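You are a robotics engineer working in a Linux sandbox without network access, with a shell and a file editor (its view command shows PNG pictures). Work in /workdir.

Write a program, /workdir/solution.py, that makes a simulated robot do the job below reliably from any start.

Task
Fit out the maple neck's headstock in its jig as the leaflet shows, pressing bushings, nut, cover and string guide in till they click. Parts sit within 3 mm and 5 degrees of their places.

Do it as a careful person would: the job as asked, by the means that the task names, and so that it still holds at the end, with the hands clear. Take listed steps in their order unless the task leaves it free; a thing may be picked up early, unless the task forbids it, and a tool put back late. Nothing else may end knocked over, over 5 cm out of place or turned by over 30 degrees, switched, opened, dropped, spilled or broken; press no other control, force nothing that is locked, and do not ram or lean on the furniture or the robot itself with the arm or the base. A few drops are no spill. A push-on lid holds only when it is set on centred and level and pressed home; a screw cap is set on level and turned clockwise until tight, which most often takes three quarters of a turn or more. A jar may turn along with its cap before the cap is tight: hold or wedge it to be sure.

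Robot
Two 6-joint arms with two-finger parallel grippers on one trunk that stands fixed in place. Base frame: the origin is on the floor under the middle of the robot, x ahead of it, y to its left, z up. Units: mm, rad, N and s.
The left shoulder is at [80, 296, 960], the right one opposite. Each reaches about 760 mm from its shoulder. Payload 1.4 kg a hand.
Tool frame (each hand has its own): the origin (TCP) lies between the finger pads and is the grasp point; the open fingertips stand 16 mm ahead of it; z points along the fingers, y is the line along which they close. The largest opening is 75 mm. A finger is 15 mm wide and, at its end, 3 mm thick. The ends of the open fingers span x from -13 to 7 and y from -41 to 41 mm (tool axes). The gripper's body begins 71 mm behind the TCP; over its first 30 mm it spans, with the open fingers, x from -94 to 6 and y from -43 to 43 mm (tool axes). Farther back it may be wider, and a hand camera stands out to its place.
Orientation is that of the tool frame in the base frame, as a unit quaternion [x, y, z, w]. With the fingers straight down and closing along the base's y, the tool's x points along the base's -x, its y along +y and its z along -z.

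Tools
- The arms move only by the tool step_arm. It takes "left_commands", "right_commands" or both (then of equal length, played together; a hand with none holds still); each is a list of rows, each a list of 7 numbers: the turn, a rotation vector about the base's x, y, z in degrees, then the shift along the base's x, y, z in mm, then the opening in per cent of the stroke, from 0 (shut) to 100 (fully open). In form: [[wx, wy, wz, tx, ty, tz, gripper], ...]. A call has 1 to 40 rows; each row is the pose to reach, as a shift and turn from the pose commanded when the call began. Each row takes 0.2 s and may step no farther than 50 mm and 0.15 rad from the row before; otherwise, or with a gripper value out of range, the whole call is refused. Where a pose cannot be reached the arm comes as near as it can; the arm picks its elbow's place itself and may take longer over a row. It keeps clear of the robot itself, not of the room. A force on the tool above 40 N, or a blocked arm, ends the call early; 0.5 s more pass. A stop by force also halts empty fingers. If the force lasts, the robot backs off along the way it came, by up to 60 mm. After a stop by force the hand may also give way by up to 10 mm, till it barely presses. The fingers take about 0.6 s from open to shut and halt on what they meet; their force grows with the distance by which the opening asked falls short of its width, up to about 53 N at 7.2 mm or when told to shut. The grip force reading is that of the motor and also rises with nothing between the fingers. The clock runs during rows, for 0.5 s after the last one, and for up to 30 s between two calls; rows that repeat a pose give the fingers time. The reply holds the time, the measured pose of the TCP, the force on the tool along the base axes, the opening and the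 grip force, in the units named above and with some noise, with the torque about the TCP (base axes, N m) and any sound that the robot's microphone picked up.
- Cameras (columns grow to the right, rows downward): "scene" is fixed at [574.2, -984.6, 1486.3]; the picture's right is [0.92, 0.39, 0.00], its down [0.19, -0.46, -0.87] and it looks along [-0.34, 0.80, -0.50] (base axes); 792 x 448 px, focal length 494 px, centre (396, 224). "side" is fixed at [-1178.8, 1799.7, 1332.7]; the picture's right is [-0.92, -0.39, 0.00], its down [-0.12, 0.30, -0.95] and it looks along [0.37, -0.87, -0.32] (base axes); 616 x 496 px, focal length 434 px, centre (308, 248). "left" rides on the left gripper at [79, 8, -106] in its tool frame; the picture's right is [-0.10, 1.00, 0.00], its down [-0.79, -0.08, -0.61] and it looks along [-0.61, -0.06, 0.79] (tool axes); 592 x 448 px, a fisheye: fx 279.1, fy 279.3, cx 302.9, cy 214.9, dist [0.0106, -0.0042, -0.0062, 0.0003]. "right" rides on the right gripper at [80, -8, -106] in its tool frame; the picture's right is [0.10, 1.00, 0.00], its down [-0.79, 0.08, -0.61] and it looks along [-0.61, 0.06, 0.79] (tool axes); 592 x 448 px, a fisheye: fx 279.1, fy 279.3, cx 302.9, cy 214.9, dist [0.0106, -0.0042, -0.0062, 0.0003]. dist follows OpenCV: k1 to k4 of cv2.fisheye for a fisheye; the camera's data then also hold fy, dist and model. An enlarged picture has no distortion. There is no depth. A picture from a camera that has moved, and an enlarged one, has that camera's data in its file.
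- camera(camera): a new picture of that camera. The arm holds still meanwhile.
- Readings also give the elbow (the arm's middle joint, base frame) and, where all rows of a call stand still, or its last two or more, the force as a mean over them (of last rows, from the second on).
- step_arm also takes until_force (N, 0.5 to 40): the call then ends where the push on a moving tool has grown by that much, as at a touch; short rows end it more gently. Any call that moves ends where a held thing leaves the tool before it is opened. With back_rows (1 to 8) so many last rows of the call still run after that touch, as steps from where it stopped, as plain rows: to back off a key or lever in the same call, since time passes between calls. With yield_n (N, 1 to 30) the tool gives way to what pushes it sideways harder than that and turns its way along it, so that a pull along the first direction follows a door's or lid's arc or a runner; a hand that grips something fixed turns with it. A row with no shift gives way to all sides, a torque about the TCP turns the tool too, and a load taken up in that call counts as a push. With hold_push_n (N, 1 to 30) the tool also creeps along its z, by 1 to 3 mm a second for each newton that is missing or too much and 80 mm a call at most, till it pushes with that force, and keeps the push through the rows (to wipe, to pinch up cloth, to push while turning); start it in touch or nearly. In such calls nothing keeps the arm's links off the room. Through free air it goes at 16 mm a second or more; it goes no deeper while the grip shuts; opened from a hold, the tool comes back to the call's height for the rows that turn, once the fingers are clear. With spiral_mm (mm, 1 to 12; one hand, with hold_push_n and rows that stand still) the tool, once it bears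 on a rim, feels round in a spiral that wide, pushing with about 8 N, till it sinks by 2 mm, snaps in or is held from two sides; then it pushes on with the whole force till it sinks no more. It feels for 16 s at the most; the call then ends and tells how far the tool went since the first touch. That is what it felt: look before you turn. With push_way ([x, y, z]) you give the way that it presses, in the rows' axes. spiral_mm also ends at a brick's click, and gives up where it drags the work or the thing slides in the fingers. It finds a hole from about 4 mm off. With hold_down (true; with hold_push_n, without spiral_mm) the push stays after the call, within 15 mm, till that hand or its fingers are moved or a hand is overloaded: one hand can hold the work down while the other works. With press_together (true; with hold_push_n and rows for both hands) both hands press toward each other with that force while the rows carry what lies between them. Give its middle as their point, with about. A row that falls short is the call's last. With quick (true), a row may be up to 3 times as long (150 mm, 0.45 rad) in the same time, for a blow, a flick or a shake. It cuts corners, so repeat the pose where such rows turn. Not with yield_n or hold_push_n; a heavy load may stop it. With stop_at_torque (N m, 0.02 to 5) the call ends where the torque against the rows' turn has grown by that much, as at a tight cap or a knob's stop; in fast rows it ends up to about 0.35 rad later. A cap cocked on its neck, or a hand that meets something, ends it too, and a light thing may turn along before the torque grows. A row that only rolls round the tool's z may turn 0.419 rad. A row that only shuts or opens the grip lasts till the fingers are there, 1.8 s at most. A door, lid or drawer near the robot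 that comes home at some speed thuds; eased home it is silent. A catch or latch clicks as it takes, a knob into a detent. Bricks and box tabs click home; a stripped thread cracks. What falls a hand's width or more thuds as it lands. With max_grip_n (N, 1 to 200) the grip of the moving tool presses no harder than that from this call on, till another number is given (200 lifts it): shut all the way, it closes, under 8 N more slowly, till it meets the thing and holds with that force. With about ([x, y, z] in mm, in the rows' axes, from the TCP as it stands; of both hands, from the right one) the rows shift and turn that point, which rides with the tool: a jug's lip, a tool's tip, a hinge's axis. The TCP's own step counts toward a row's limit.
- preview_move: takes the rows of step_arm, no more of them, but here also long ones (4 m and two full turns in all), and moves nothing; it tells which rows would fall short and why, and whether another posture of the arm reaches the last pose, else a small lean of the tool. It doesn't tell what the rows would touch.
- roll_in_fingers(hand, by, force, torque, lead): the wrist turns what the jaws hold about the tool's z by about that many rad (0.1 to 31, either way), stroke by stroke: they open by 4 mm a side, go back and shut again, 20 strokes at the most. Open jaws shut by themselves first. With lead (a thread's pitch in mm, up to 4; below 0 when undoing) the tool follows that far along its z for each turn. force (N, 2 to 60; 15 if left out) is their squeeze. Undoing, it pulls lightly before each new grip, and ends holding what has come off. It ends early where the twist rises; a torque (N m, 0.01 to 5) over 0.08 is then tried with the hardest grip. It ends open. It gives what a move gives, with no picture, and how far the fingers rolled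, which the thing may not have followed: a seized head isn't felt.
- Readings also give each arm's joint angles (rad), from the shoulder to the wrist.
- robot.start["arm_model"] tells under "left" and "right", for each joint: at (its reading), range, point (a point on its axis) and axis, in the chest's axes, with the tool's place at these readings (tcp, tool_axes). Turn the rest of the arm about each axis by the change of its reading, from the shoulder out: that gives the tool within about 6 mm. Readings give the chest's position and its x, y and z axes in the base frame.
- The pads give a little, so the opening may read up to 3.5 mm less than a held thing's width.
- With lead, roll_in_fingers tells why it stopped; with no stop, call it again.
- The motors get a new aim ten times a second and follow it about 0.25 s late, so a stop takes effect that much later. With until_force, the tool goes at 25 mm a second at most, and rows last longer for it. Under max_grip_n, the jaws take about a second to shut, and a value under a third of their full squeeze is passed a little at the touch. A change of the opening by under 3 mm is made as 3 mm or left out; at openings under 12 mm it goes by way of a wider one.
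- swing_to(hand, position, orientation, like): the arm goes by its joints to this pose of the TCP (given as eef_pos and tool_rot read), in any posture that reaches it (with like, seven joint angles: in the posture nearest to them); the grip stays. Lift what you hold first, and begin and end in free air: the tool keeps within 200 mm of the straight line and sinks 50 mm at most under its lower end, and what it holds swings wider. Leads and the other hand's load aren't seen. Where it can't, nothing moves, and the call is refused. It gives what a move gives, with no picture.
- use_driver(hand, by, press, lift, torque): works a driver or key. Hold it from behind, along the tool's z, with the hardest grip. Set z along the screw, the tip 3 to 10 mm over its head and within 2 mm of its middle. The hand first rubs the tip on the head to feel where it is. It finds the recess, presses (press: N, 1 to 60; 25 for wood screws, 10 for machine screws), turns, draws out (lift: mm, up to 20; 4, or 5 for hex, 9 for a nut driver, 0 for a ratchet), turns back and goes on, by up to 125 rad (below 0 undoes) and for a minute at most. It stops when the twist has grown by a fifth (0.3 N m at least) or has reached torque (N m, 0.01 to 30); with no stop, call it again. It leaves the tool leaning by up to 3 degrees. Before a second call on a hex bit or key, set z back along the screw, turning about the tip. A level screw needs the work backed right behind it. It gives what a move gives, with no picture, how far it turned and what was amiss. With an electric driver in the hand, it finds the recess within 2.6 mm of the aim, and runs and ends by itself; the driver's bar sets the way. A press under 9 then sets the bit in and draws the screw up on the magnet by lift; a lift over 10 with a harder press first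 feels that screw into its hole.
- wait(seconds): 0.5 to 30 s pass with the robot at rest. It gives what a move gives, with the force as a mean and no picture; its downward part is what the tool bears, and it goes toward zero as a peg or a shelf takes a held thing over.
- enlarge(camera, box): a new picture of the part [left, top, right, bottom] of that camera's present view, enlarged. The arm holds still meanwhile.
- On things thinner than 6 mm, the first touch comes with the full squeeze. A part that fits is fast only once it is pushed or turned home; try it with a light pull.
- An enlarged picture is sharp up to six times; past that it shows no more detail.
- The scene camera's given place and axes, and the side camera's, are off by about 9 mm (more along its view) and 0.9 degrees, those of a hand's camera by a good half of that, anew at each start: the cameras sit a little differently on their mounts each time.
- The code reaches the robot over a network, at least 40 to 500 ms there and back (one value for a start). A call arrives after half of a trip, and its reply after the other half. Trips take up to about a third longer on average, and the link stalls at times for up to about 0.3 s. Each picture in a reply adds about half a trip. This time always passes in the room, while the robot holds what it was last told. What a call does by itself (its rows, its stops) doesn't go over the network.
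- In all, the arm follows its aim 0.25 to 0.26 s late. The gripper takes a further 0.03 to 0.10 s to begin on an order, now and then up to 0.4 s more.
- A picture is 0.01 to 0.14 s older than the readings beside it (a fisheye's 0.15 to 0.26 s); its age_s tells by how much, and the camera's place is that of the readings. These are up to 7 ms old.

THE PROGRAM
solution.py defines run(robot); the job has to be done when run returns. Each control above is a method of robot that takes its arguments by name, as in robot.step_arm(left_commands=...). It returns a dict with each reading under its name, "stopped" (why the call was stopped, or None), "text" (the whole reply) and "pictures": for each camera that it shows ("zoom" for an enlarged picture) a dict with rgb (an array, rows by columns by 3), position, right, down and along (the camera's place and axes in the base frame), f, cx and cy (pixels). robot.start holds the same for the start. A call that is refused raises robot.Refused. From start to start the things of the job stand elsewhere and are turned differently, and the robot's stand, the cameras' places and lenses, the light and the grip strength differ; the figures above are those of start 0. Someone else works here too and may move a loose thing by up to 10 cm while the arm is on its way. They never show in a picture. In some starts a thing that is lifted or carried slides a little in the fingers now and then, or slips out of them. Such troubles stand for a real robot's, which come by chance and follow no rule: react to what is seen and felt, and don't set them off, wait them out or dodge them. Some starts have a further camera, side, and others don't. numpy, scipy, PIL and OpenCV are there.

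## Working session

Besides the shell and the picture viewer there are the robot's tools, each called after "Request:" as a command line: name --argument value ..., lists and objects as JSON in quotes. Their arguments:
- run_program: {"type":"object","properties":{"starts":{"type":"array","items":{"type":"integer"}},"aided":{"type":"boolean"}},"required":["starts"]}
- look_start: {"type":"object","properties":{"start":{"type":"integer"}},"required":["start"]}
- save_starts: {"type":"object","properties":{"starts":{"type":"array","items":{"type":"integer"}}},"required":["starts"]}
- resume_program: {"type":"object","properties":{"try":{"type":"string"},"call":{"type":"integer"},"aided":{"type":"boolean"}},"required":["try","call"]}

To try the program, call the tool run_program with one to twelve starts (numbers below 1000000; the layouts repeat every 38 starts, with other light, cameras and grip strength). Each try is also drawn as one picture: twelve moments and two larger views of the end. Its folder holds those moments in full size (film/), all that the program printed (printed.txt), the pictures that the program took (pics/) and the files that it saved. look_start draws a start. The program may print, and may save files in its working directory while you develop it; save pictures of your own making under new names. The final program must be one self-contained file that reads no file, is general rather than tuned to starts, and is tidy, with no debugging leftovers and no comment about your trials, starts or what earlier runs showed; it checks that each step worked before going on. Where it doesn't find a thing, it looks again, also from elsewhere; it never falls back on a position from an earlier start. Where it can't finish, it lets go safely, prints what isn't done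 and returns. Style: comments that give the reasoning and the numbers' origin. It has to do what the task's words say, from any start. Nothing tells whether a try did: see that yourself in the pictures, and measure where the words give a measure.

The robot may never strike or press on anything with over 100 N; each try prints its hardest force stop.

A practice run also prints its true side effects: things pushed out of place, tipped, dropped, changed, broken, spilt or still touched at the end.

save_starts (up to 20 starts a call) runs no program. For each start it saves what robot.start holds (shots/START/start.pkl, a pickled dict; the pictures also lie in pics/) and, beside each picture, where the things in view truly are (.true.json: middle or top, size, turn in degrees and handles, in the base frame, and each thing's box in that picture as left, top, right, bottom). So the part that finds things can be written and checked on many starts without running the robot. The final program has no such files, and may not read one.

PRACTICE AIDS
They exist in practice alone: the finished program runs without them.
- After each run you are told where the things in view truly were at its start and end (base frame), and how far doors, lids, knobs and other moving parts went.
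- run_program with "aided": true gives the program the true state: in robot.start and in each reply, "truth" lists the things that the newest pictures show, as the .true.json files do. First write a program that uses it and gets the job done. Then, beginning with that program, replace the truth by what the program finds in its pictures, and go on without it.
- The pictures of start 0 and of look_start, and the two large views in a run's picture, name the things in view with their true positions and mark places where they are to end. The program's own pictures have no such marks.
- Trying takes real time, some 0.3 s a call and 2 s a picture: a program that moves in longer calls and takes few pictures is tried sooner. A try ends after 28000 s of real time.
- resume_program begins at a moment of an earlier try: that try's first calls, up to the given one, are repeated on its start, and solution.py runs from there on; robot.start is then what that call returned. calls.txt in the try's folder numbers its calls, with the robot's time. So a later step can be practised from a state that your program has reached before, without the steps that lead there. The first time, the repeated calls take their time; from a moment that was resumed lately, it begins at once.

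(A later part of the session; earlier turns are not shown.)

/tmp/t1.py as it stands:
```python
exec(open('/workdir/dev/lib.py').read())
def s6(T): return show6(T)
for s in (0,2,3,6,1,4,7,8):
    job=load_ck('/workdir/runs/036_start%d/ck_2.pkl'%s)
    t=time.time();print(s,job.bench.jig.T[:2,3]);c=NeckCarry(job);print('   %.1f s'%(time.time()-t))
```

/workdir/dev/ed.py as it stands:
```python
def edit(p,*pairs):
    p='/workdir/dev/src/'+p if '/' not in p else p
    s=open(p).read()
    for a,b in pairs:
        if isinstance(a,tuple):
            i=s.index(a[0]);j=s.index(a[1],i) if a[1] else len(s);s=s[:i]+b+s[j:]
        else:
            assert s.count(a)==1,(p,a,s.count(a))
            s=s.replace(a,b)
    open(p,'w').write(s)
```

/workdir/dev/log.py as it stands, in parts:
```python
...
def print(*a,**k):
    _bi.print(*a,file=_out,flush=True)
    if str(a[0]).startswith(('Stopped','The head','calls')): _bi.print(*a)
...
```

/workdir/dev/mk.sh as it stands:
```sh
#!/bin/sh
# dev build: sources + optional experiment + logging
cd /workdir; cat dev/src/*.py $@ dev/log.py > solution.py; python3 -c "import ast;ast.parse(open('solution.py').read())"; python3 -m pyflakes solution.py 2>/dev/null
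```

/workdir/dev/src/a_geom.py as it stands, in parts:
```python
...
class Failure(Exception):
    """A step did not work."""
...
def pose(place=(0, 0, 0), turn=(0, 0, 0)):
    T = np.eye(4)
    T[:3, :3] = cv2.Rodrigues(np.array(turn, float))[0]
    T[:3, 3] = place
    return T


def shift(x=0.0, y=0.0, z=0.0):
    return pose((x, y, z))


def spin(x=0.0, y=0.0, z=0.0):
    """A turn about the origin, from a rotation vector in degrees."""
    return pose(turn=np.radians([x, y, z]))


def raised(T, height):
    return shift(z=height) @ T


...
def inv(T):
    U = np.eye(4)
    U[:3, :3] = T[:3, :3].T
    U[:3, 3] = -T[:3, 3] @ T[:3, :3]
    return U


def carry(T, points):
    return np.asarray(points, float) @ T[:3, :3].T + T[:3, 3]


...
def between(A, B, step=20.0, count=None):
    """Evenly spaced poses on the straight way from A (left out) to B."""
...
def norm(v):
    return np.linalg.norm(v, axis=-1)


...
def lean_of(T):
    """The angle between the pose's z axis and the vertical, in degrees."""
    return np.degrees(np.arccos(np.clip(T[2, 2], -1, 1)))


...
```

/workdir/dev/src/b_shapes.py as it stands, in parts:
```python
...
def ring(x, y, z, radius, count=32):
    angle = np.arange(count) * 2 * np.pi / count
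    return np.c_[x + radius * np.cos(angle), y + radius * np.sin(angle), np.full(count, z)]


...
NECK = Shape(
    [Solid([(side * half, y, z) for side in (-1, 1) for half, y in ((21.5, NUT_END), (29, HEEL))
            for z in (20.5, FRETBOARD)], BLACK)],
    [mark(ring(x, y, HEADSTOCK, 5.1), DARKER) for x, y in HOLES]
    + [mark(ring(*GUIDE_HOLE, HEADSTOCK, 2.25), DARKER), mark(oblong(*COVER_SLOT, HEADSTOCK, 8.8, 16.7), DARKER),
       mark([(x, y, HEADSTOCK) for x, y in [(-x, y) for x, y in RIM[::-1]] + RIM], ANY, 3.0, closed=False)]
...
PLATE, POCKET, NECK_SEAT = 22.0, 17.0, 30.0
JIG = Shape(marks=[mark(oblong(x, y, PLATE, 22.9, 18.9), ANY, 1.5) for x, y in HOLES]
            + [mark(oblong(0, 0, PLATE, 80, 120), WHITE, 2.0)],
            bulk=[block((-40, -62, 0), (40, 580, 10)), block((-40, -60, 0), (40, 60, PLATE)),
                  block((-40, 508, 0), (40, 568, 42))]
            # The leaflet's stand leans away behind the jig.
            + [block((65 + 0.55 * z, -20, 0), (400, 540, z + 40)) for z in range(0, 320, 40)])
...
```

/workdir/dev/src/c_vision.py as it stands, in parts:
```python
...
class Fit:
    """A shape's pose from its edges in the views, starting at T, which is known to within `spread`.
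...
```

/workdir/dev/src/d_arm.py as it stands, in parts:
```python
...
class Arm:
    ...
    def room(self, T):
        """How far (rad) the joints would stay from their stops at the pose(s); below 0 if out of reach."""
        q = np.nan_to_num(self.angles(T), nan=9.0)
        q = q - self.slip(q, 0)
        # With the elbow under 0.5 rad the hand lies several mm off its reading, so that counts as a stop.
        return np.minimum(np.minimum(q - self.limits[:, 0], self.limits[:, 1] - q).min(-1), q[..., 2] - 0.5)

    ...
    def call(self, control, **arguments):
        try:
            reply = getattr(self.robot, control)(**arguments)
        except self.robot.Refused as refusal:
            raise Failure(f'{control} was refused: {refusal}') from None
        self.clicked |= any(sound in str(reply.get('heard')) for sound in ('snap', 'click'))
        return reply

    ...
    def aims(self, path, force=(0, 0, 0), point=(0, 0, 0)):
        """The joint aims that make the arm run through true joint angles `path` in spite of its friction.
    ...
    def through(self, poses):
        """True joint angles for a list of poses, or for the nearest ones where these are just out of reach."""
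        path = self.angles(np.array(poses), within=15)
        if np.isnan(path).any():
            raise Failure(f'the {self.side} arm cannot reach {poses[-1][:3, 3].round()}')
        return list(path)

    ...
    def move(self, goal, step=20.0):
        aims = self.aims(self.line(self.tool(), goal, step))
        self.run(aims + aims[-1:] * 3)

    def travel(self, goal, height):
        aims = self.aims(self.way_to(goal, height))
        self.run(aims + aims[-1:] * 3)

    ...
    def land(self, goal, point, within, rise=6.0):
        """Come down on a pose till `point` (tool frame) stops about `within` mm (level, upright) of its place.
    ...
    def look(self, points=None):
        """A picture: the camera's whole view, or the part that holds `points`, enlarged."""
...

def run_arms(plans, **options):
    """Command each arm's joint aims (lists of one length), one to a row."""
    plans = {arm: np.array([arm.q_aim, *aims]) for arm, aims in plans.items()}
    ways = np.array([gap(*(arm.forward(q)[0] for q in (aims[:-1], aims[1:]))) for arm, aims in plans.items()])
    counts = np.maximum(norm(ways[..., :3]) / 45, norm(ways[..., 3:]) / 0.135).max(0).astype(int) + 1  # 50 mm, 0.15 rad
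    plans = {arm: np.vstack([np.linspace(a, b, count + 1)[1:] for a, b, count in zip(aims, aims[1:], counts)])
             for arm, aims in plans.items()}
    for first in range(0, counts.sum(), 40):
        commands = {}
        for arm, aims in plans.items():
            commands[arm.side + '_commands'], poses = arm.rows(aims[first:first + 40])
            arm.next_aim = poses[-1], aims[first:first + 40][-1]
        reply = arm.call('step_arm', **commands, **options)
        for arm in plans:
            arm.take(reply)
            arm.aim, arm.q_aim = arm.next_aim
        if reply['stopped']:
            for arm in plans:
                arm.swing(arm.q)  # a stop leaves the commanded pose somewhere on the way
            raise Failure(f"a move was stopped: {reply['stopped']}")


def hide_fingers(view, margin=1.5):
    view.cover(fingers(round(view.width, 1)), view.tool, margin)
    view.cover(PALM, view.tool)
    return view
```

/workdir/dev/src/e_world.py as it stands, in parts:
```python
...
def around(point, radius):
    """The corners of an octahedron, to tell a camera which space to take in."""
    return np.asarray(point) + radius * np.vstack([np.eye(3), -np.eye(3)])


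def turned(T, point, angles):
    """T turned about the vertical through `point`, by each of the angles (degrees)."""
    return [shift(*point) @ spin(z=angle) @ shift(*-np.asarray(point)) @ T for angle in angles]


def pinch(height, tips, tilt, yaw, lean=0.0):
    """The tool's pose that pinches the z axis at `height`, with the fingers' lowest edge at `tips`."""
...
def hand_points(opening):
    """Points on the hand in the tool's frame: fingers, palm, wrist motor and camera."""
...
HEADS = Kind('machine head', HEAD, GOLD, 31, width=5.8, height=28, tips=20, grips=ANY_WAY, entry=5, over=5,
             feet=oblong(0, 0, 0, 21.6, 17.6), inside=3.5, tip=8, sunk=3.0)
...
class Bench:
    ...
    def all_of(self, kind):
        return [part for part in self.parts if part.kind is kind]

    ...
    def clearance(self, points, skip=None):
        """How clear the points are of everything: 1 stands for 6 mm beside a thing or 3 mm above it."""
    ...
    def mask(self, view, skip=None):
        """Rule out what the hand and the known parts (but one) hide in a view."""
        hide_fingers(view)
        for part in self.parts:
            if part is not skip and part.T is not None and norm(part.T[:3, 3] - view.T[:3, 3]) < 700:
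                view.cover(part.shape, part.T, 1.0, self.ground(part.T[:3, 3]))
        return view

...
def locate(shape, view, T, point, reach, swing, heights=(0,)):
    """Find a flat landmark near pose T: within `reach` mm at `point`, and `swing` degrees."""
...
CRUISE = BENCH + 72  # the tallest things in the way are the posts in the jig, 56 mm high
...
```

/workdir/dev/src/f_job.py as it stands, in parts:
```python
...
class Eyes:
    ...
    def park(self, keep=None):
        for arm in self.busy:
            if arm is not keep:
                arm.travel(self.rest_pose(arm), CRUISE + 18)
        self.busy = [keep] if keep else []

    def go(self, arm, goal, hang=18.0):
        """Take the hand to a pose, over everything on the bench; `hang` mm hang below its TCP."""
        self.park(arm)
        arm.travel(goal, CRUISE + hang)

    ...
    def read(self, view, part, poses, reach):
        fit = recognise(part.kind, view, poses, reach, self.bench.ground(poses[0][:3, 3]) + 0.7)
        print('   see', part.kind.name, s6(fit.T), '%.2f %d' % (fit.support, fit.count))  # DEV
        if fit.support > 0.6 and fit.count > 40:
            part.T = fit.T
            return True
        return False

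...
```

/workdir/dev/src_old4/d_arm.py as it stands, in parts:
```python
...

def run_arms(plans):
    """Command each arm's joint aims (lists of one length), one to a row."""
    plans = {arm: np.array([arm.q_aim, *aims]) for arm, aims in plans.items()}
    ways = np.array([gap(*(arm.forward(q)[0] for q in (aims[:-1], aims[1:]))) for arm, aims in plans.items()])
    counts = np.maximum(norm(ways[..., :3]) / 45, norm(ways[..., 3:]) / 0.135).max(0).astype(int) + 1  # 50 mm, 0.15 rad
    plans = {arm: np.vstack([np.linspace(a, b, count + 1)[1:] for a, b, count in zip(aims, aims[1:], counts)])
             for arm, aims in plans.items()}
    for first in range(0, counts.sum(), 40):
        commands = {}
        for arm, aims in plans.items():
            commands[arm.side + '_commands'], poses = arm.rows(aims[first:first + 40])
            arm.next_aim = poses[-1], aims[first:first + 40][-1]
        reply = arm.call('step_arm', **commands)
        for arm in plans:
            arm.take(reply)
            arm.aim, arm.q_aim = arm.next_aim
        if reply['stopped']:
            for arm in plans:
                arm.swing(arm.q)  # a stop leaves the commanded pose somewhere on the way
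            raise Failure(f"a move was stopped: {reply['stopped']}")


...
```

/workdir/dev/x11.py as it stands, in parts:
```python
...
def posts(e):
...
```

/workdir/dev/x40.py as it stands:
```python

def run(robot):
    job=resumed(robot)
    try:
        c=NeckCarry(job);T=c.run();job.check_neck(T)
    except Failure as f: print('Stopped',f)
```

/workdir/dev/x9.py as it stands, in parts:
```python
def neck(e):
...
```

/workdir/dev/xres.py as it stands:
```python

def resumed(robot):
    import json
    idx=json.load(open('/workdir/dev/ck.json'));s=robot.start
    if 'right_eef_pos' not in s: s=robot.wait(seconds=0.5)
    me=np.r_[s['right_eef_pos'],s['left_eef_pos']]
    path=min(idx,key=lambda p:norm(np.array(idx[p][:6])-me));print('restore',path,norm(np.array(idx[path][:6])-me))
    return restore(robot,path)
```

```bash
cd /workdir; cat > /tmp/e2.py <<'EOF'
exec(open('/workdir/dev/ed.py').read())
edit('d_arm.py',("def run_arms(plans, **options):","def run_arms(plans):"),("arm.call('step_arm', **commands, **options)","arm.call('step_arm', **commands)"))
EOF
python3 /tmp/e2.py
cat > dev/src/h_neck.py <<'EOF'

# --------------------------------------------------------------------------- carrying the neck

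POSTS = POCKET + HEADS.top - NECK_SEAT  # how far above its seat the neck meets the posts
CRADLE_END = 568.0  # along the neck: on this edge of the cradle it turns while its head is up


class NeckCarry:
    """Both hands take the neck to the jig and lay its heel in the cradle. Then the right one lowers the headstock.

    A far jig is reached only with the fingers leaning outward. The neck creeps in any grip that is
    not flat on its sides, so it is gripped upright and rolled along with the hands.
    """

    WEIGHT = 5.0  # N, from how far the arms sink under it
    HIGH = POSTS + 28  # two arms that hold one thing keep their height only to some 10 mm

    def __init__(self, eyes):
        self.eyes, self.bench, self.arms = eyes, eyes.bench, eyes.arms
        self.right, self.left = self.arms
        self.start, self.seat = self.bench.neck.T, raised(self.bench.jig.T, NECK_SEAT)
        self.seat[:2, 3] = np.mean([carry(head.T, (0, 0, 30)) for head in self.bench.all_of(HEADS)], 0)[:2]
        self.openings = {self.right: 62, self.left: 73}  # the neck is 44 and 55 mm wide at the hands
        plans = {}
        for self.roll in range(0, 19, 2):
            plans[self.roll] = self.choose(self.right, (135, 128, 160), 90), self.choose(self.left, (470, 440, 400), -90)
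        self.roll = min(plans, key=lambda roll: (roll / 8) ** 2 + sum(cost for cost, _ in plans[roll]))
        self.grips = {arm: grip for arm, (_, grip) in zip(self.arms, plans[self.roll])}
        for arm, grip in self.grips.items():  # DEV
            print('neck grip', arm.side, 'roll', self.roll, 'y %.0f tilt %.0f room %.2f' % (grip[1, 3], lean_of(grip @ spin(y=180)), arm.room(self.over(POSTS) @ grip)))  # DEV
        self.bias = {arm: np.zeros(3) for arm in self.arms}  # what each hand's aim has been found to need

    def over(self, head, heel=0.0, back=0.0, aside=0.0, roll=0.0):
        """The rolled neck's pose with its headstock's middle and its heel's low edge so high over their seats.

        It is drawn `back` mm toward its head, and the heel lies `aside` mm outward.
        """
        roll = max(roll, self.roll)
        pitch, yaw = np.degrees([heel + 29 * np.sin(np.radians(roll)) - head, -aside]) / CRADLE_END
        return self.seat @ shift(0, -back, head + 3) @ spin(pitch, 0, yaw) @ spin(y=-roll) @ shift(z=-3)

    def choose(self, arm, places, yaw):
        """The best grip (tool pose in the neck's frame) at one of the places along the neck, and its cost."""
        grid = np.array(list(itertools.product(places, range(-10, 46, 5))))
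        grips = np.array([shift(y=y) @ pinch(18, 6, tilt, yaw) for y, tilt in grid])
        tools = np.array([T @ grips for T in (self.start, self.over(self.roll / 2), self.over(self.HIGH, self.HIGH))])
        points = hand_points(self.openings[arm]) @ np.swapaxes(tools[..., :3, :3], -1, -2) + tools[..., None, :3, 3]
        clear = self.bench.clearance(points, self.bench.neck).min((0, 2))
        cost = (3 * np.maximum(0, 1 - arm.room(tools).min(0) / 0.2) ** 2 + 3 * np.maximum(0, 1 - clear) ** 2
                + (((grid - (places[0], 0)) / (150, 50)) ** 2).sum(1))
        return cost.min(), grips[cost.argmin()]

    def holders(self):
        return [arm for arm in self.arms if arm.held is not None]

    def rehearse(self):
        """Where the posts seem to the right arm when it is bent as it will be with the neck, which will hide them."""
        arm, jig = self.right, self.bench.jig
        arm.opening = self.openings[arm]
        self.eyes.go(arm, turned(self.over(POSTS + 18) @ self.grips[arm], arm.pivots[0], [-9])[0])
        middle = carry(jig.T, (0, 0, PLATE))
        fit = locate(JIG, self.bench.mask(arm.look(around(middle, 75))), jig.T, middle, 14, 1.5)
        print('   rehearse', s6(inv(jig.T) @ fit.T), '%.2f %d' % (fit.support, fit.count))  # DEV
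        tips = self.over(POSTS)[:3, 3]
        return carry(fit.T @ inv(jig.T), tips) - tips if fit.support > 0.6 else np.zeros(3)

    def see(self, arm, T, spread):
        view = hide_fingers(arm.look(around(carry(arm.tool(), (25, 0, 0)), 90)))
        fit = Fit(NECK, [view], T, spread, 3.0, frame=shift(*view.tool[:3, 3]))
        if fit.support < 0.7:
            fit = max(fit, locate(NECK, view, T, view.tool[:3, 3], 12, 3, (0, -5, -10)), key=lambda other: other.support)
        print('   neck', arm.side, s6(shift(*-view.tool[:3, 3]) @ fit.T @ inv(T) @ shift(*view.tool[:3, 3])), '%.2f %d' % (fit.support, fit.count), 'w %.1f' % arm.width)  # DEV
        if fit.support < 0.55:
            raise Failure(f'the neck is not at the {arm.side} hand')
        return fit.T

    def regard(self, arm):
        """See how the neck sits in a hand. Gives its pose."""
        T = self.see(arm, arm.tool() @ arm.held, (2, 2, 2, 0.04, 0.04, 0.02))
        arm.held = inv(arm.tool()) @ T
        print('      at', s6(inv(self.seat) @ T), 'elbow %.2f' % arm.q[2])  # DEV
        return T

    def take(self, T):
        """Grip the neck, which lies at T, with the hands that are free."""
        free = [arm for arm in self.arms if arm.held is None]
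        self.eyes.busy, seen = list(self.arms), {}
        for arm in free:
            arm.opening = self.openings[arm]
            arm.travel(raised(T @ self.grips[arm], 40), max(CRUISE + 30, T[2, 3] + 60))
        for arm in free:
            seen[arm] = self.see(arm, T, (2, 2, 1, 0.005, 0.005, 0.01))
            arm.land(seen[arm] @ self.grips[arm], (0, 0, 0), (1.5, 1.5))
        for arm in free:
            arm.opening, arm.held = 0, inv(arm.tool()) @ seen[arm]
        run_arms({arm: [arm.q_aim] for arm in free})
        for arm in self.arms:
            self.regard(arm)
            arm.load = self.WEIGHT / 2

    def goal(self, arm, T):
        """The hand's pose that has the neck at T. The grip keeps its planned turn, so that no errors add up."""
        tool = T @ self.grips[arm]
        tool[:3, 3] = (T @ inv(arm.held))[:3, 3] + self.bias[arm]
        return tool

    def bring(self, way, step):
        """Carry the neck through a list of poses."""
        plans = {arm: [arm.tool()] for arm in self.holders()}
        for T in way:
            count = max(len(between(poses[-1], self.goal(arm, T), step)) for arm, poses in plans.items())
            for arm, poses in plans.items():
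                poses += between(poses[-1], self.goal(arm, T), count=count)
        run_arms({arm: arm.aims(arm.through(poses[1:] + poses[-1:] * 2)) for arm, poses in plans.items()})
        if any(arm.width < 30 for arm in plans):
            raise Failure('a hand has lost the neck')

    def set_heel(self):
        """Lay the heel between the cradle's cheeks, which stand 12 mm high and leave it 2.7 mm on each side.

        Rolled by 8 degrees or more, its near edge dips in from well outside, and it slides home against the near cheek.
        """
        left, end = self.left, (-29, CRADLE_END, 0)
        for aside in (9, 14, 6, 18):
            left.load = self.WEIGHT / 2
            self.bring([self.over(self.HIGH, 26, 10, aside, 8)] * 2 + [self.over(self.HIGH, 8, 10, aside, 8)], 8)
            print('   heel', carry(inv(self.seat) @ self.regard(left), end) - end)  # DEV
            left.load = 0
            self.bring([self.over(self.HIGH, 0, 10, aside, 8), self.over(self.HIGH, -3, 10, -9, 8), self.over(self.HIGH, -3, 10, -5)], 3)
            off = carry(inv(self.seat) @ self.regard(left), end) - end
            print('   heel down', off)  # DEV
            if off[2] < 5 and off[0] < 4:
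                return
        raise Failure('the heel does not go into the cradle')

    def hover(self, offset, height):
        """Come down to `height` over the seat, again and again, till the holes are within about 1 mm of the posts.

        The hand comes from the side each time, so that the base joint takes up its play the same way.
        """
        arm = self.right
        for count in range(1, 13):
            self.bring([self.over(height + up, 0, back, -6) for up, back in ((9, 14), (9, 14), (9, 0), (0, 0))], 4)
            miss = (self.over(height) - self.regard(arm))[:3, 3] + offset
            print('   miss', height, miss, self.bias[arm])  # DEV
            if max(norm(miss[:2]) / 1.1, abs(miss[2]) / 2.5) < 0.9 + 0.1 * count:
                return
            # The neck turns about its heel, so the holes move 1.3 times as far as the hand.
            self.bias[arm] = np.clip(self.bias[arm] + miss / (1.3, 1, 1.3) / min(0.7 + 0.5 * count, 3), -14, 14)

    def lower_head(self, offset):
        """Lower the headstock over the posts, which the holes clear by 2.2 mm."""
        arm, rows = self.right, 21 * np.sin(np.radians(self.roll))  # the near holes lie so much lower, the far ones higher
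        offset = offset + (0, 0, 1.5)  # the links bend under the load, unread
        self.bias[arm] = offset + (0, 0, 5)
        for aside in [np.zeros(3)] * 2 + list(ring(0, 0, 0, 2.5, 6)[[0, 3, 1, 4, 2, 5]]):
            arm.load = 0.65 * self.WEIGHT
            self.hover(offset + aside, POSTS + rows + 5)
            self.bring([self.over(POSTS - rows - 5, 0, 0, -6)], 3)
            arm.load = 0.35 * self.WEIGHT
            self.bring([self.over(POSTS - rows - 9, 0, 0, -6)], 3)
            height = (self.regard(arm) - self.seat)[2, 3] - offset[2]
            print('   entry', height, POSTS - rows)  # DEV
            if height < POSTS - rows - 5:
                break
            arm.load = 0.65 * self.WEIGHT
            self.bring([self.over(POSTS + rows + 14, 0, 0, -6)], 4)
        else:
            raise Failure('the posts do not enter the holes')
        arm.load, self.bias[arm][2] = 0, offset[2]
        self.bring([self.over(1.5 * rows, 0, 0, -6)], 3)  # its near edge rests on the machine heads
        print('   down', self.regard(arm)[2, 3] - self.seat[2, 3], 1.5 * rows)  # DEV

    def release(self, arms):
        """Open slowly, so that a rolled neck settles flat in the fingers, and rise."""
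        for part in (0, 0.15, 0.3, 1):
            for arm in arms:
                arm.opening, arm.load, arm.held = self.openings[arm] - 16 * (1 - part), 0, None
            run_arms({arm: [arm.q_aim] * 2 for arm in arms})
        for arm in arms:
            arm.move(raised(arm.tool(), 50), 10)

    def run(self):
        """Gives the neck's pose in the jig, where it lies free of the hands."""
        offset = self.rehearse()
        self.take(self.start)
        self.bring([raised(self.start, 15)], 5)
        self.bring([raised(self.start, NECK_SEAT + self.HIGH)] * 2, 15)
        for arm in self.arms:
            self.regard(arm)
        self.bring([self.over(self.HIGH, self.HIGH, 10)], 20)
        self.bias[self.right][2] = 0.6 * (self.over(self.HIGH) - self.regard(self.right))[2, 3]
        self.set_heel()
        self.release([self.left])
        self.eyes.park(self.right)
        self.lower_head(offset)
        self.release([self.right])
        return self.seat
EOF
python3 /tmp/t1.py; sh dev/mk.sh dev/xres.py dev/x40.py
```

```text
0 [ 613.18 -143.62]
neck grip right roll 12 y 129 tilt 45 room 0.12
neck grip left roll 12 y 471 tilt 0 room 0.50
   0.6 s
2 [ 630.28 -236.65]
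neck grip right roll 14 y 128 tilt 40 room 0.25
neck grip left roll 14 y 471 tilt 0 room 0.39
   0.7 s
3 [ 616.16 -249.73]
neck grip right roll 10 y 129 tilt 45 room 0.25
neck grip left roll 10 y 471 tilt 25 room 0.37
   0.6 s
6 [ 620.94 -204.79]
neck grip right roll 12 y 129 tilt 45 room 0.23
neck grip left roll 12 y 471 tilt 15 room 0.36
   0.7 s
1 [ 565.37 -301.22]
neck grip right roll 2 y 134 tilt 20 room 0.30
neck grip left roll 2 y 471 tilt 15 room 0.39
   0.6 s
4 [ 571.76 -216.01]
neck grip right roll 4 y 128 tilt 30 room 0.25
neck grip left roll 4 y 471 tilt 10 room 0.35
   0.6 s
7 [ 583.94 -248.88]
neck grip right roll 4 y 128 tilt 35 room 0.26
neck grip left roll 4 y 471 tilt 10 room 0.38
   0.6 s
8 [ 460.71 -304.51]
neck grip right roll 0 y 134 tilt 0 room 0.62
neck grip left roll 0 y 471 tilt 0 room 0.71
   0.5 s
```

```bash
cd /workdir; sed -i 's/range(-10, 46, 5))))/range(-10, 41, 5))))  # farther tilted, the camera would meet the posts/' dev/src/h_neck.py; sed -i 's/itertools.product(places, range(-10, 46, 5))/itertools.product(places, range(-10, 41, 5))/' dev/src/h_neck.py; grep -n "range(-10" dev/src/h_neck.py; python3 /tmp/t1.py | grep right; sh dev/mk.sh dev/xres.py dev/x40.py
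```

```text
44:        grid = np.array(list(itertools.product(places, range(-10, 41, 5))))  # farther tilted, the camera would meet the posts
neck grip right roll 14 y 128 tilt 40 room 0.15
neck grip right roll 14 y 128 tilt 40 room 0.25
neck grip right roll 10 y 128 tilt 40 room 0.21
neck grip right roll 12 y 128 tilt 40 room 0.15
neck grip right roll 2 y 134 tilt 20 room 0.30
neck grip right roll 4 y 128 tilt 30 room 0.25
neck grip right roll 4 y 128 tilt 35 room 0.26
neck grip right roll 0 y 134 tilt 0 room 0.62
```

Request:
resume_program --try "036_start0" --call 206 --aided true

```text
start 0: the program ran to its end; ended at 435 s after 46 calls; force stops 0; side effects: none; picture: runs/039_start0/film.png
truly, at the start (base frame, mm): fretted maple neck middle [406.0, 137.0, 753.0], turned -90.0 degrees; gold machine head middle [500.0, 94.0, 760.0], turned -75.0 degrees; gold machine head middle [508.0, 4.0, 760.0], turned -113.0 degrees; gold machine head middle [575.0, -28.0, 760.0], turned 179.0 degrees; gold machine head middle [534.0, -140.0, 760.0], turned -105.0 degrees; gold machine head middle [704.0, -242.0, 760.0], turned -175.0 degrees; gold machine head middle [530.0, -186.0, 760.0], turned 97.0 degrees; gold bushing middle [537.0, 444.0, 757.0], turned -85.0 degrees; gold bushing middle [525.0, 413.0, 757.0], turned -90.0 degrees; gold bushing middle [525.0, 376.0, 757.0], turned -90.0 degrees; gold bushing middle [535.0, 343.0, 757.0], turned -84.0 degrees; gold bushing middle [523.0, 311.0, 757.0], turned -77.0 degrees; gold bushing middle [514.0, 262.0, 757.0], turned -92.0 degrees; truss rod cover middle [525.0, 215.0, 753.0], turned -90.0 degrees; silver string guide middle [525.0, 173.0, 753.0], turned -90.0 degrees;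 white string nut middle [525.0, 137.0, 757.0], turned -90.0 degrees
truly, at the end (base frame, mm): fretted maple neck middle [625.0, 102.0, 784.0], turned -90.0 degrees; gold machine head middle [659.0, -153.0, 777.0], turned -90.0 degrees; gold machine head middle [659.0, -191.0, 777.0], turned -90.0 degrees; gold machine head middle [591.0, -153.0, 777.0], turned 90.0 degrees; gold machine head middle [659.0, -115.0, 777.0], turned -90.0 degrees; gold machine head middle [591.0, -191.0, 777.0], turned 91.0 degrees; gold machine head middle [591.0, -115.0, 777.0], turned 90.0 degrees; gold bushing middle [537.0, 444.0, 757.0], turned -85.0 degrees; gold bushing middle [525.0, 413.0, 757.0], turned -90.0 degrees; gold bushing middle [525.0, 376.0, 757.0], turned -90.0 degrees; gold bushing middle [535.0, 343.0, 757.0], turned -84.0 degrees; gold bushing middle [523.0, 311.0, 757.0], turned -77.0 degrees; gold bushing middle [514.0, 262.0, 757.0], turned -92.0 degrees; truss rod cover middle [525.0, 215.0, 753.0], turned -90.0 degrees; white string nut middle [525.0, 137.0, 757.0], turned -90.0 degrees; yellow lead middle [611.0, -395.0, 743.0]
calls 46 pics 16 real 53 s cpu 2 s
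```

```bash
cd /workdir; cat runs/039_start0/dev.txt | cut -c1-150
```

```text
restore /workdir/runs/036_start0/ck_2.pkl 0.3464101615138132
neck grip right roll 14 y 128 tilt 40 room 0.15
neck grip left roll 14 y 471 tilt 0 room 0.50
   rehearse [ 3.44  0.61  0.52 -0.02  0.06  0.02] 0.89 213
   neck right [ 0.97  0.11  0.43  0.13 -0.12  0.07] 0.94 140 w 61.9
   land 1 [0.07 1.29 1.01] [0. 0. 0.]
   neck left [ 1.66  0.19 -0.37  0.12  0.03  0.04] 0.87 255 w 74.9
   land 2 [-0.76  0.51  0.13] [1.34 0.27 0.86]
   neck right [-0.17 -0.02 -0.27  0.23  0.32  0.25] 1.00 143 w 43.4
      at [-216.82   35.25  -29.63    0.05    0.14    0.33] elbow 1.83
   neck left [ 0.77 -0.01 -0.44 -0.04  0.14 -0.08] 0.89 176 w 54.9
      at [-214.72   35.66  -30.69    0.11    0.39    0.35] elbow 2.09
   neck right [ 0.    0.01 -0.01  0.09 -0.01 -0.  ] 1.00 143 w 43.4
      at [-217.39   34.67   55.46    0.26   -0.32    0.26] elbow 1.76
   neck left [-0.06 -0.03 -0.1   0.32  0.06 -0.02] 0.88 176 w 54.9
      at [-218.25   35.46   55.37    0.36    0.02    0.16] elbow 1.98
   neck right [ 0.02  0.    0.02 -0.1  -0.01 -0.04] 1.00 144 w 43.4
      at [  1.29 -10.61  54.03   0.73 -14.04   0.13] elbow 0.69
   neck left [ 0.01  0.01  0.07  0.02 -0.03  0.02] 0.88 181 w 54.9
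      at [  0.39 -10.53  53.03  -3.7  -13.68  -0.41] elbow 1.01
   heel [  9.63 -11.74  10.33]
   neck left [-0.01 -0.01 -0.05 -0.04  0.27 -0.03] 0.87 181 w 54.9
      at [  2.22 -10.99  54.93  -4.78 -14.34   0.83] elbow 1.13
   heel down [  0.91 -13.73  -0.13]
   neck right [-0.02  0.03 -0.22  0.87 -0.01  0.1 ] 1.00 145 w 43.4
      at [  2.1   -4.25  37.87  -2.75 -13.01   0.18] elbow 0.45
   miss 37.08035980759302 [2.04 4.76 1.33] [3.49 0.69 7.02]
   neck right [-0.03 -0.04  0.2  -1.02  0.02 -0.35] 1.00 144 w 43.4
      at [  4.37  -0.38  48.4   -3.81 -13.94   0.32] elbow 0.37
   miss 37.08035980759302 [-0.15  0.86 -9.21] [4.8  4.66 7.87]
   neck right [ 0.01  0.03 -0.06  0.27  0.06  0.09] 1.00 145 w 43.4
      at [  3.96   1.32  40.88  -3.2  -13.6    0.12] elbow 0.40
   miss 37.08035980759302 [ 0.28 -0.84 -1.69] [4.73 5.16 3.71]
   neck right [ 0.04  0.02 -0.13  0.5   0.04  0.12] 0.95 144 w 43.4
      at [  1.94   0.1   13.64  -0.68 -13.3    0.22] elbow 0.64
   entry 11.622796931300172 21.919640192406977
   neck right [-0.04 -0.04  0.15 -0.69  0.07 -0.13] 0.96 144 w 43.4
      at [  2.45   1.03  11.5   -0.48 -13.16   0.12] elbow 0.65
   down 11.506528333124265 7.620539711389533
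neck [-0.2  -0.51  0.51 -0.04  0.1  -0.06] 1.00 245
post [-0.5  -0.04  0.   -0.01  0.01  0.  ] 0.84 116
post [ 0.14  0.04  0.04  0.02 -0.02  0.  ] 0.91 117
post [-0.43  0.16  0.03  0.    0.01  0.  ] 0.90 115
post [-0.48 -0.21  0.01  0.02  0.02 -0.  ] 0.87 114
post [-0.04  0.37 -0.03  0.05  0.01 -0.  ] 0.89 116
post [ 0.15 -0.21  0.06  0.03 -0.04 -0.  ] 0.93 116
calls 46 pics 16 real 53 s cpu 2 s
```

```bash
cd /workdir; sed -i 's/for T in (self.start, self.over(self.roll \/ 2), self.over(self.HIGH, self.HIGH))\])/for T in (self.start, self.over(self.roll \/ 2), self.over(self.HIGH))])/' dev/src/h_neck.py; python3 /tmp/t1.py | grep right; sh dev/mk.sh dev/xres.py dev/x40.py
```

```text
neck grip right roll 16 y 128 tilt 40 room 0.28
neck grip right roll 14 y 128 tilt 40 room 0.25
neck grip right roll 12 y 128 tilt 35 room 0.29
neck grip right roll 14 y 128 tilt 40 room 0.29
neck grip right roll 2 y 127 tilt 20 room 0.32
neck grip right roll 2 y 128 tilt 40 room 0.32
neck grip right roll 4 y 135 tilt 40 room 0.31
neck grip right roll 0 y 134 tilt 0 room 0.62
```

Request:
resume_program --try "036_start2" --call 302 --aided true

```text
start 2: the program ran to its end; ended at 562 s after 49 calls; force stops 0; side effects: none; picture: runs/040_start2/film.png
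truly, at the start (base frame, mm): fretted maple neck middle [417.0, -57.0, 753.0], turned -92.0 degrees; gold machine head middle [565.0, 137.0, 760.0], turned 175.0 degrees; gold machine head middle [543.0, -101.0, 760.0], turned 167.0 degrees; gold machine head middle [512.0, -13.0, 760.0], turned -131.0 degrees; gold machine head middle [555.0, -394.0, 760.0], turned -144.0 degrees; gold machine head middle [543.0, -184.0, 760.0], turned 16.0 degrees; gold machine head middle [536.0, -269.0, 760.0], turned 109.0 degrees; gold bushing middle [511.0, 359.0, 757.0], turned -85.0 degrees; gold bushing middle [531.0, 308.0, 757.0], turned -77.0 degrees; gold bushing middle [526.0, 269.0, 757.0], turned -88.0 degrees; gold bushing middle [525.0, 239.0, 757.0], turned -90.0 degrees; gold bushing middle [535.0, 207.0, 757.0], turned -81.0 degrees; gold bushing middle [528.0, 157.0, 757.0], turned -87.0 degrees; truss rod cover middle [525.0, 115.0, 753.0], turned -90.0 degrees; silver string guide middle [525.0, 73.0, 753.0], turned -90.0 degrees; white string nut middle [525.0, 37.0, 757.0], turned -90.0 degrees
truly, at the end (base frame, mm): fretted maple neck middle [624.0, 2.0, 784.0], turned -90.0 degrees; gold machine head middle [591.0, -291.0, 777.0], turned 90.0 degrees; gold machine head middle [591.0, -253.0, 777.0], turned 90.0 degrees; gold machine head middle [659.0, -253.0, 777.0], turned -90.0 degrees; gold machine head middle [659.0, -215.0, 777.0], turned -90.0 degrees; gold machine head middle [659.0, -291.0, 777.0], turned -90.0 degrees; gold machine head middle [591.0, -215.0, 777.0], turned 90.0 degrees; gold bushing middle [511.0, 359.0, 757.0], turned -85.0 degrees; gold bushing middle [526.0, 269.0, 757.0], turned -88.0 degrees; gold bushing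 middle [525.0, 239.0, 757.0], turned -90.0 degrees; gold bushing middle [535.0, 207.0, 757.0], turned -81.0 degrees; gold bushing middle [528.0, 157.0, 757.0], turned -87.0 degrees; truss rod cover middle [525.0, 115.0, 753.0], turned -90.0 degrees; silver string guide middle [525.0, 73.0, 753.0], turned -90.0 degrees; white string nut middle [525.0, 37.0, 757.0], turned -90.0 degrees; yellow lead middle [611.0, -496.0, 743.0]
calls 49 pics 17 real 56 s cpu 2 s
```

Request:
resume_program --try "036_start7" --call 195 --aided true

```text
start 7: the program ran to its end; ended at 467 s after 57 calls; force stops 0; side effects: none; picture: runs/041_start7/film.png
truly, at the start (base frame, mm): fretted maple neck middle [356.0, -10.0, 753.0], turned -90.0 degrees; gold machine head middle [440.0, -75.0, 760.0], turned 11.0 degrees; gold machine head middle [441.0, 4.0, 760.0], turned 75.0 degrees; gold machine head middle [433.0, -139.0, 760.0], turned -82.0 degrees; gold machine head middle [464.0, -190.0, 760.0], turned 115.0 degrees; gold machine head middle [460.0, -272.0, 760.0], turned 10.0 degrees; gold machine head middle [528.0, -369.0, 760.0], turned -35.0 degrees; gold bushing middle [465.0, 355.0, 757.0], turned -84.0 degrees; gold bushing middle [469.0, 321.0, 757.0], turned -104.0 degrees; gold bushing middle [466.0, 274.0, 757.0], turned -90.0 degrees; gold bushing middle [475.0, 239.0, 757.0], turned -90.0 degrees; gold bushing middle [487.0, 208.0, 757.0], turned -89.0 degrees; gold bushing middle [481.0, 157.0, 757.0], turned -86.0 degrees; truss rod cover middle [475.0, 115.0, 753.0], turned -90.0 degrees; silver string guide middle [475.0, 73.0, 753.0], turned -90.0 degrees; white string nut middle [475.0, 37.0, 757.0], turned -90.0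 degrees
truly, at the end (base frame, mm): fretted maple neck middle [574.0, 2.0, 784.0], turned -90.0 degrees; gold machine head middle [609.0, -291.0, 777.0], turned -90.0 degrees; gold machine head middle [541.0, -253.0, 777.0], turned 90.0 degrees; gold machine head middle [609.0, -215.0, 777.0], turned -90.0 degrees; gold machine head middle [541.0, -215.0, 777.0], turned 90.0 degrees; gold machine head middle [541.0, -291.0, 777.0], turned 90.0 degrees; gold machine head middle [609.0, -253.0, 777.0], turned -90.0 degrees; gold bushing middle [465.0, 355.0, 757.0], turned -84.0 degrees; gold bushing middle [475.0, 239.0, 757.0], turned -90.0 degrees; gold bushing middle [487.0, 208.0, 757.0], turned -89.0 degrees; gold bushing middle [481.0, 157.0, 757.0], turned -86.0 degrees; truss rod cover middle [475.0, 115.0, 753.0], turned -90.0 degrees; silver string guide middle [475.0, 73.0, 753.0], turned -90.0 degrees; white string nut middle [475.0, 37.0, 757.0], turned -90.0 degrees; yellow lead middle [561.0, -495.0, 743.0]; blue lead middle [646.0, -495.0, 743.0]
calls 57 pics 21 real 64 s cpu 3 s
```

```bash
cd /workdir; cat runs/040_*/dev.txt runs/041_*/dev.txt | grep -v "^   neck\|land" | cut -c1-150
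```

```text
restore /workdir/runs/036_start2/ck_2.pkl 0.31622776601687386
neck grip right roll 14 y 128 tilt 40 room 0.25
neck grip left roll 14 y 471 tilt 0 room 0.39
   rehearse [ 0.9  -0.04  0.13  0.02 -0.05  0.01] 0.97 179
      at [-214.4   -57.87  -29.42    0.14   -0.05   -1.71] elbow 1.98
      at [-212.99  -58.14  -30.35    0.15    0.22   -1.69] elbow 1.73
      at [-213.1   -57.69   58.84   -0.23   -0.6    -1.4 ] elbow 1.88
      at [-213.76  -57.26   59.66   -0.25   -0.27   -1.37] elbow 1.64
      at [  6.59  -9.43  56.11   0.38 -14.49   0.74] elbow 0.65
      at [  2.71 -10.73  54.62  -4.07 -13.65   0.01] elbow 0.76
   heel [  8.26 -12.41   7.8 ]
      at [  3.9  -10.48  57.28  -4.86 -14.66   0.99] elbow 0.94
   heel down [  1.24 -13.41   1.13]
      at [ -0.03  -4.12  48.33  -3.87 -14.13   0.27] elbow 0.68
   miss 37.08035980759302 [ 1.5   3.95 -9.53] [ 0.86 -0.04  6.63]
      at [  2.29  -1.42  37.37  -2.85 -13.91   0.44] elbow 0.67
   miss 37.08035980759302 [-0.74  1.18  1.43] [1.82 3.26 0.52]
      at [  2.91  -0.37  41.95  -3.18 -14.4    0.54] elbow 0.67
   miss 37.08035980759302 [-1.32  0.11 -3.15] [1.48 3.95 1.17]
      at [  0.49  -0.02  38.97  -2.91 -13.94   0.31] elbow 0.70
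   miss 37.08035980759302 [ 1.1  -0.16 -0.17] [1.02 4.   0.06]
      at [  1.58   0.76  13.56  -0.46 -13.88   0.11] elbow 0.76
   entry 11.930621507185037 21.919640192406977
      at [  1.2    0.45  13.1   -0.48 -14.03   0.07] elbow 0.78
   down 13.097388340420707 7.620539711389533
neck [ 0.25  0.29  0.79  0.    0.1  -0.04] 0.98 250
post [-0.02 -0.28  0.04 -0.02 -0.02  0.  ] 0.75 113
post [-0.23 -0.23  0.02 -0.01  0.01  0.  ] 0.81 116
post [-0.25  0.13  0.01  0.02  0.01 -0.  ] 0.79 116
post [-0.12 -0.08 -0.02  0.03  0.    0.  ] 0.88 113
post [-0.23  0.05  0.03 -0.01  0.02  0.  ] 0.83 116
post [ 0.   -0.33  0.04 -0.01 -0.02 -0.  ] 0.82 120
calls 49 pics 17 real 56 s cpu 2 s
restore /workdir/runs/036_start7/ck_2.pkl 0.4242640687118642
neck grip right roll 4 y 135 tilt 40 room 0.31
neck grip left roll 4 y 471 tilt 0 room 0.28
   rehearse [ 0.43  0.15 -0.19  0.15 -0.03  0.03] 0.98 127
      at [-218.53  -10.71  -29.64    0.06    0.16   -0.03] elbow 2.22
      at [-218.15  -10.2   -29.19    0.08    0.59    0.04] elbow 2.07
      at [-216.68  -10.08   56.6     0.24   -0.72    0.22] elbow 2.12
      at [-217.36  -10.88   56.97    0.2    -0.34    0.12] elbow 1.98
      at [ 4.5  -7.74 55.39  0.52 -4.72  0.68] elbow 0.74
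      at [ 5.67 -9.91 58.46 -4.23 -8.61 -0.12] elbow 0.88
   heel [ 10.33 -11.56  12.51]
      at [  3.69 -10.85  53.79  -5.01  -4.95   0.6 ] elbow 0.83
   heel down [  0.01 -13.46   1.48]
      at [-0.32 -3.54 46.34 -4.14 -4.37  0.09] elbow 0.76
   miss 33.46488594862663 [  0.89   3.39 -11.55] [0.4  0.   6.31]
      at [-0.12 -0.06 29.21 -2.59 -4.02  0.22] elbow 0.78
   miss 33.46488594862663 [ 0.73 -0.1   5.57] [ 0.97  2.82 -1.1 ]
      at [ 1.48 -1.33 41.28 -3.68 -4.47  0.3 ] elbow 0.75
   miss 33.46488594862663 [-0.87  1.15 -6.5 ] [1.3  2.77 1.43]
      at [-0.29  0.48 28.67 -2.46 -3.84  0.09] elbow 0.78
   miss 33.46488594862663 [ 0.9  -0.64  6.12] [ 1.    3.29 -0.85]
      at [ 1.38 -1.62 35.05 -2.99 -4.03  0.19] elbow 0.75
   miss 33.46488594862663 [-0.79  1.44 -0.27] [1.26 3.05 0.9 ]
      at [-0.44 -1.36 30.38 -2.66 -3.8   0.08] elbow 0.78
   miss 33.46488594862663 [1.03 1.2  4.4 ] [1.05 3.53 0.83]
      at [ 1.8   1.96 35.51 -3.11 -4.16  0.36] elbow 0.76
   miss 33.46488594862663 [-1.16 -2.15 -0.73] [1.32 3.93 1.96]
      at [ 0.94 -0.66 38.4  -3.38 -4.11  0.27] elbow 0.76
   miss 33.46488594862663 [-0.33  0.49 -3.62] [1.02 3.22 1.77]
      at [-0.62  0.83 11.41 -0.78 -3.67  0.2 ] elbow 0.83
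   entry 10.101870460251234 25.53511405137337
      at [ 0.02  0.25  1.88  0.03 -3.72  0.12] elbow 0.86
   down 1.881081530099891 2.197328922939947
neck [-0.35 -0.5   0.5   0.08  0.01  0.07] 1.00 259
post [-0.34  0.47  0.01 -0.01  0.02  0.  ] 0.87 116
post [-0.06 -0.23  0.01 -0.   -0.01  0.  ] 0.71 113
post [-0.33  0.21  0.01 -0.01  0.01  0.  ] 0.79 117
post [-0.01 -0.22 -0.    0.08 -0.02 -0.  ] 0.89 113
post [-0.43  0.46 -0.    0.01  0.01 -0.  ] 0.80 118
post [ 0.03 -0.51  0.02 -0.01 -0.01 -0.  ] 0.82 115
calls 57 pics 21 real 64 s cpu 3 s
```

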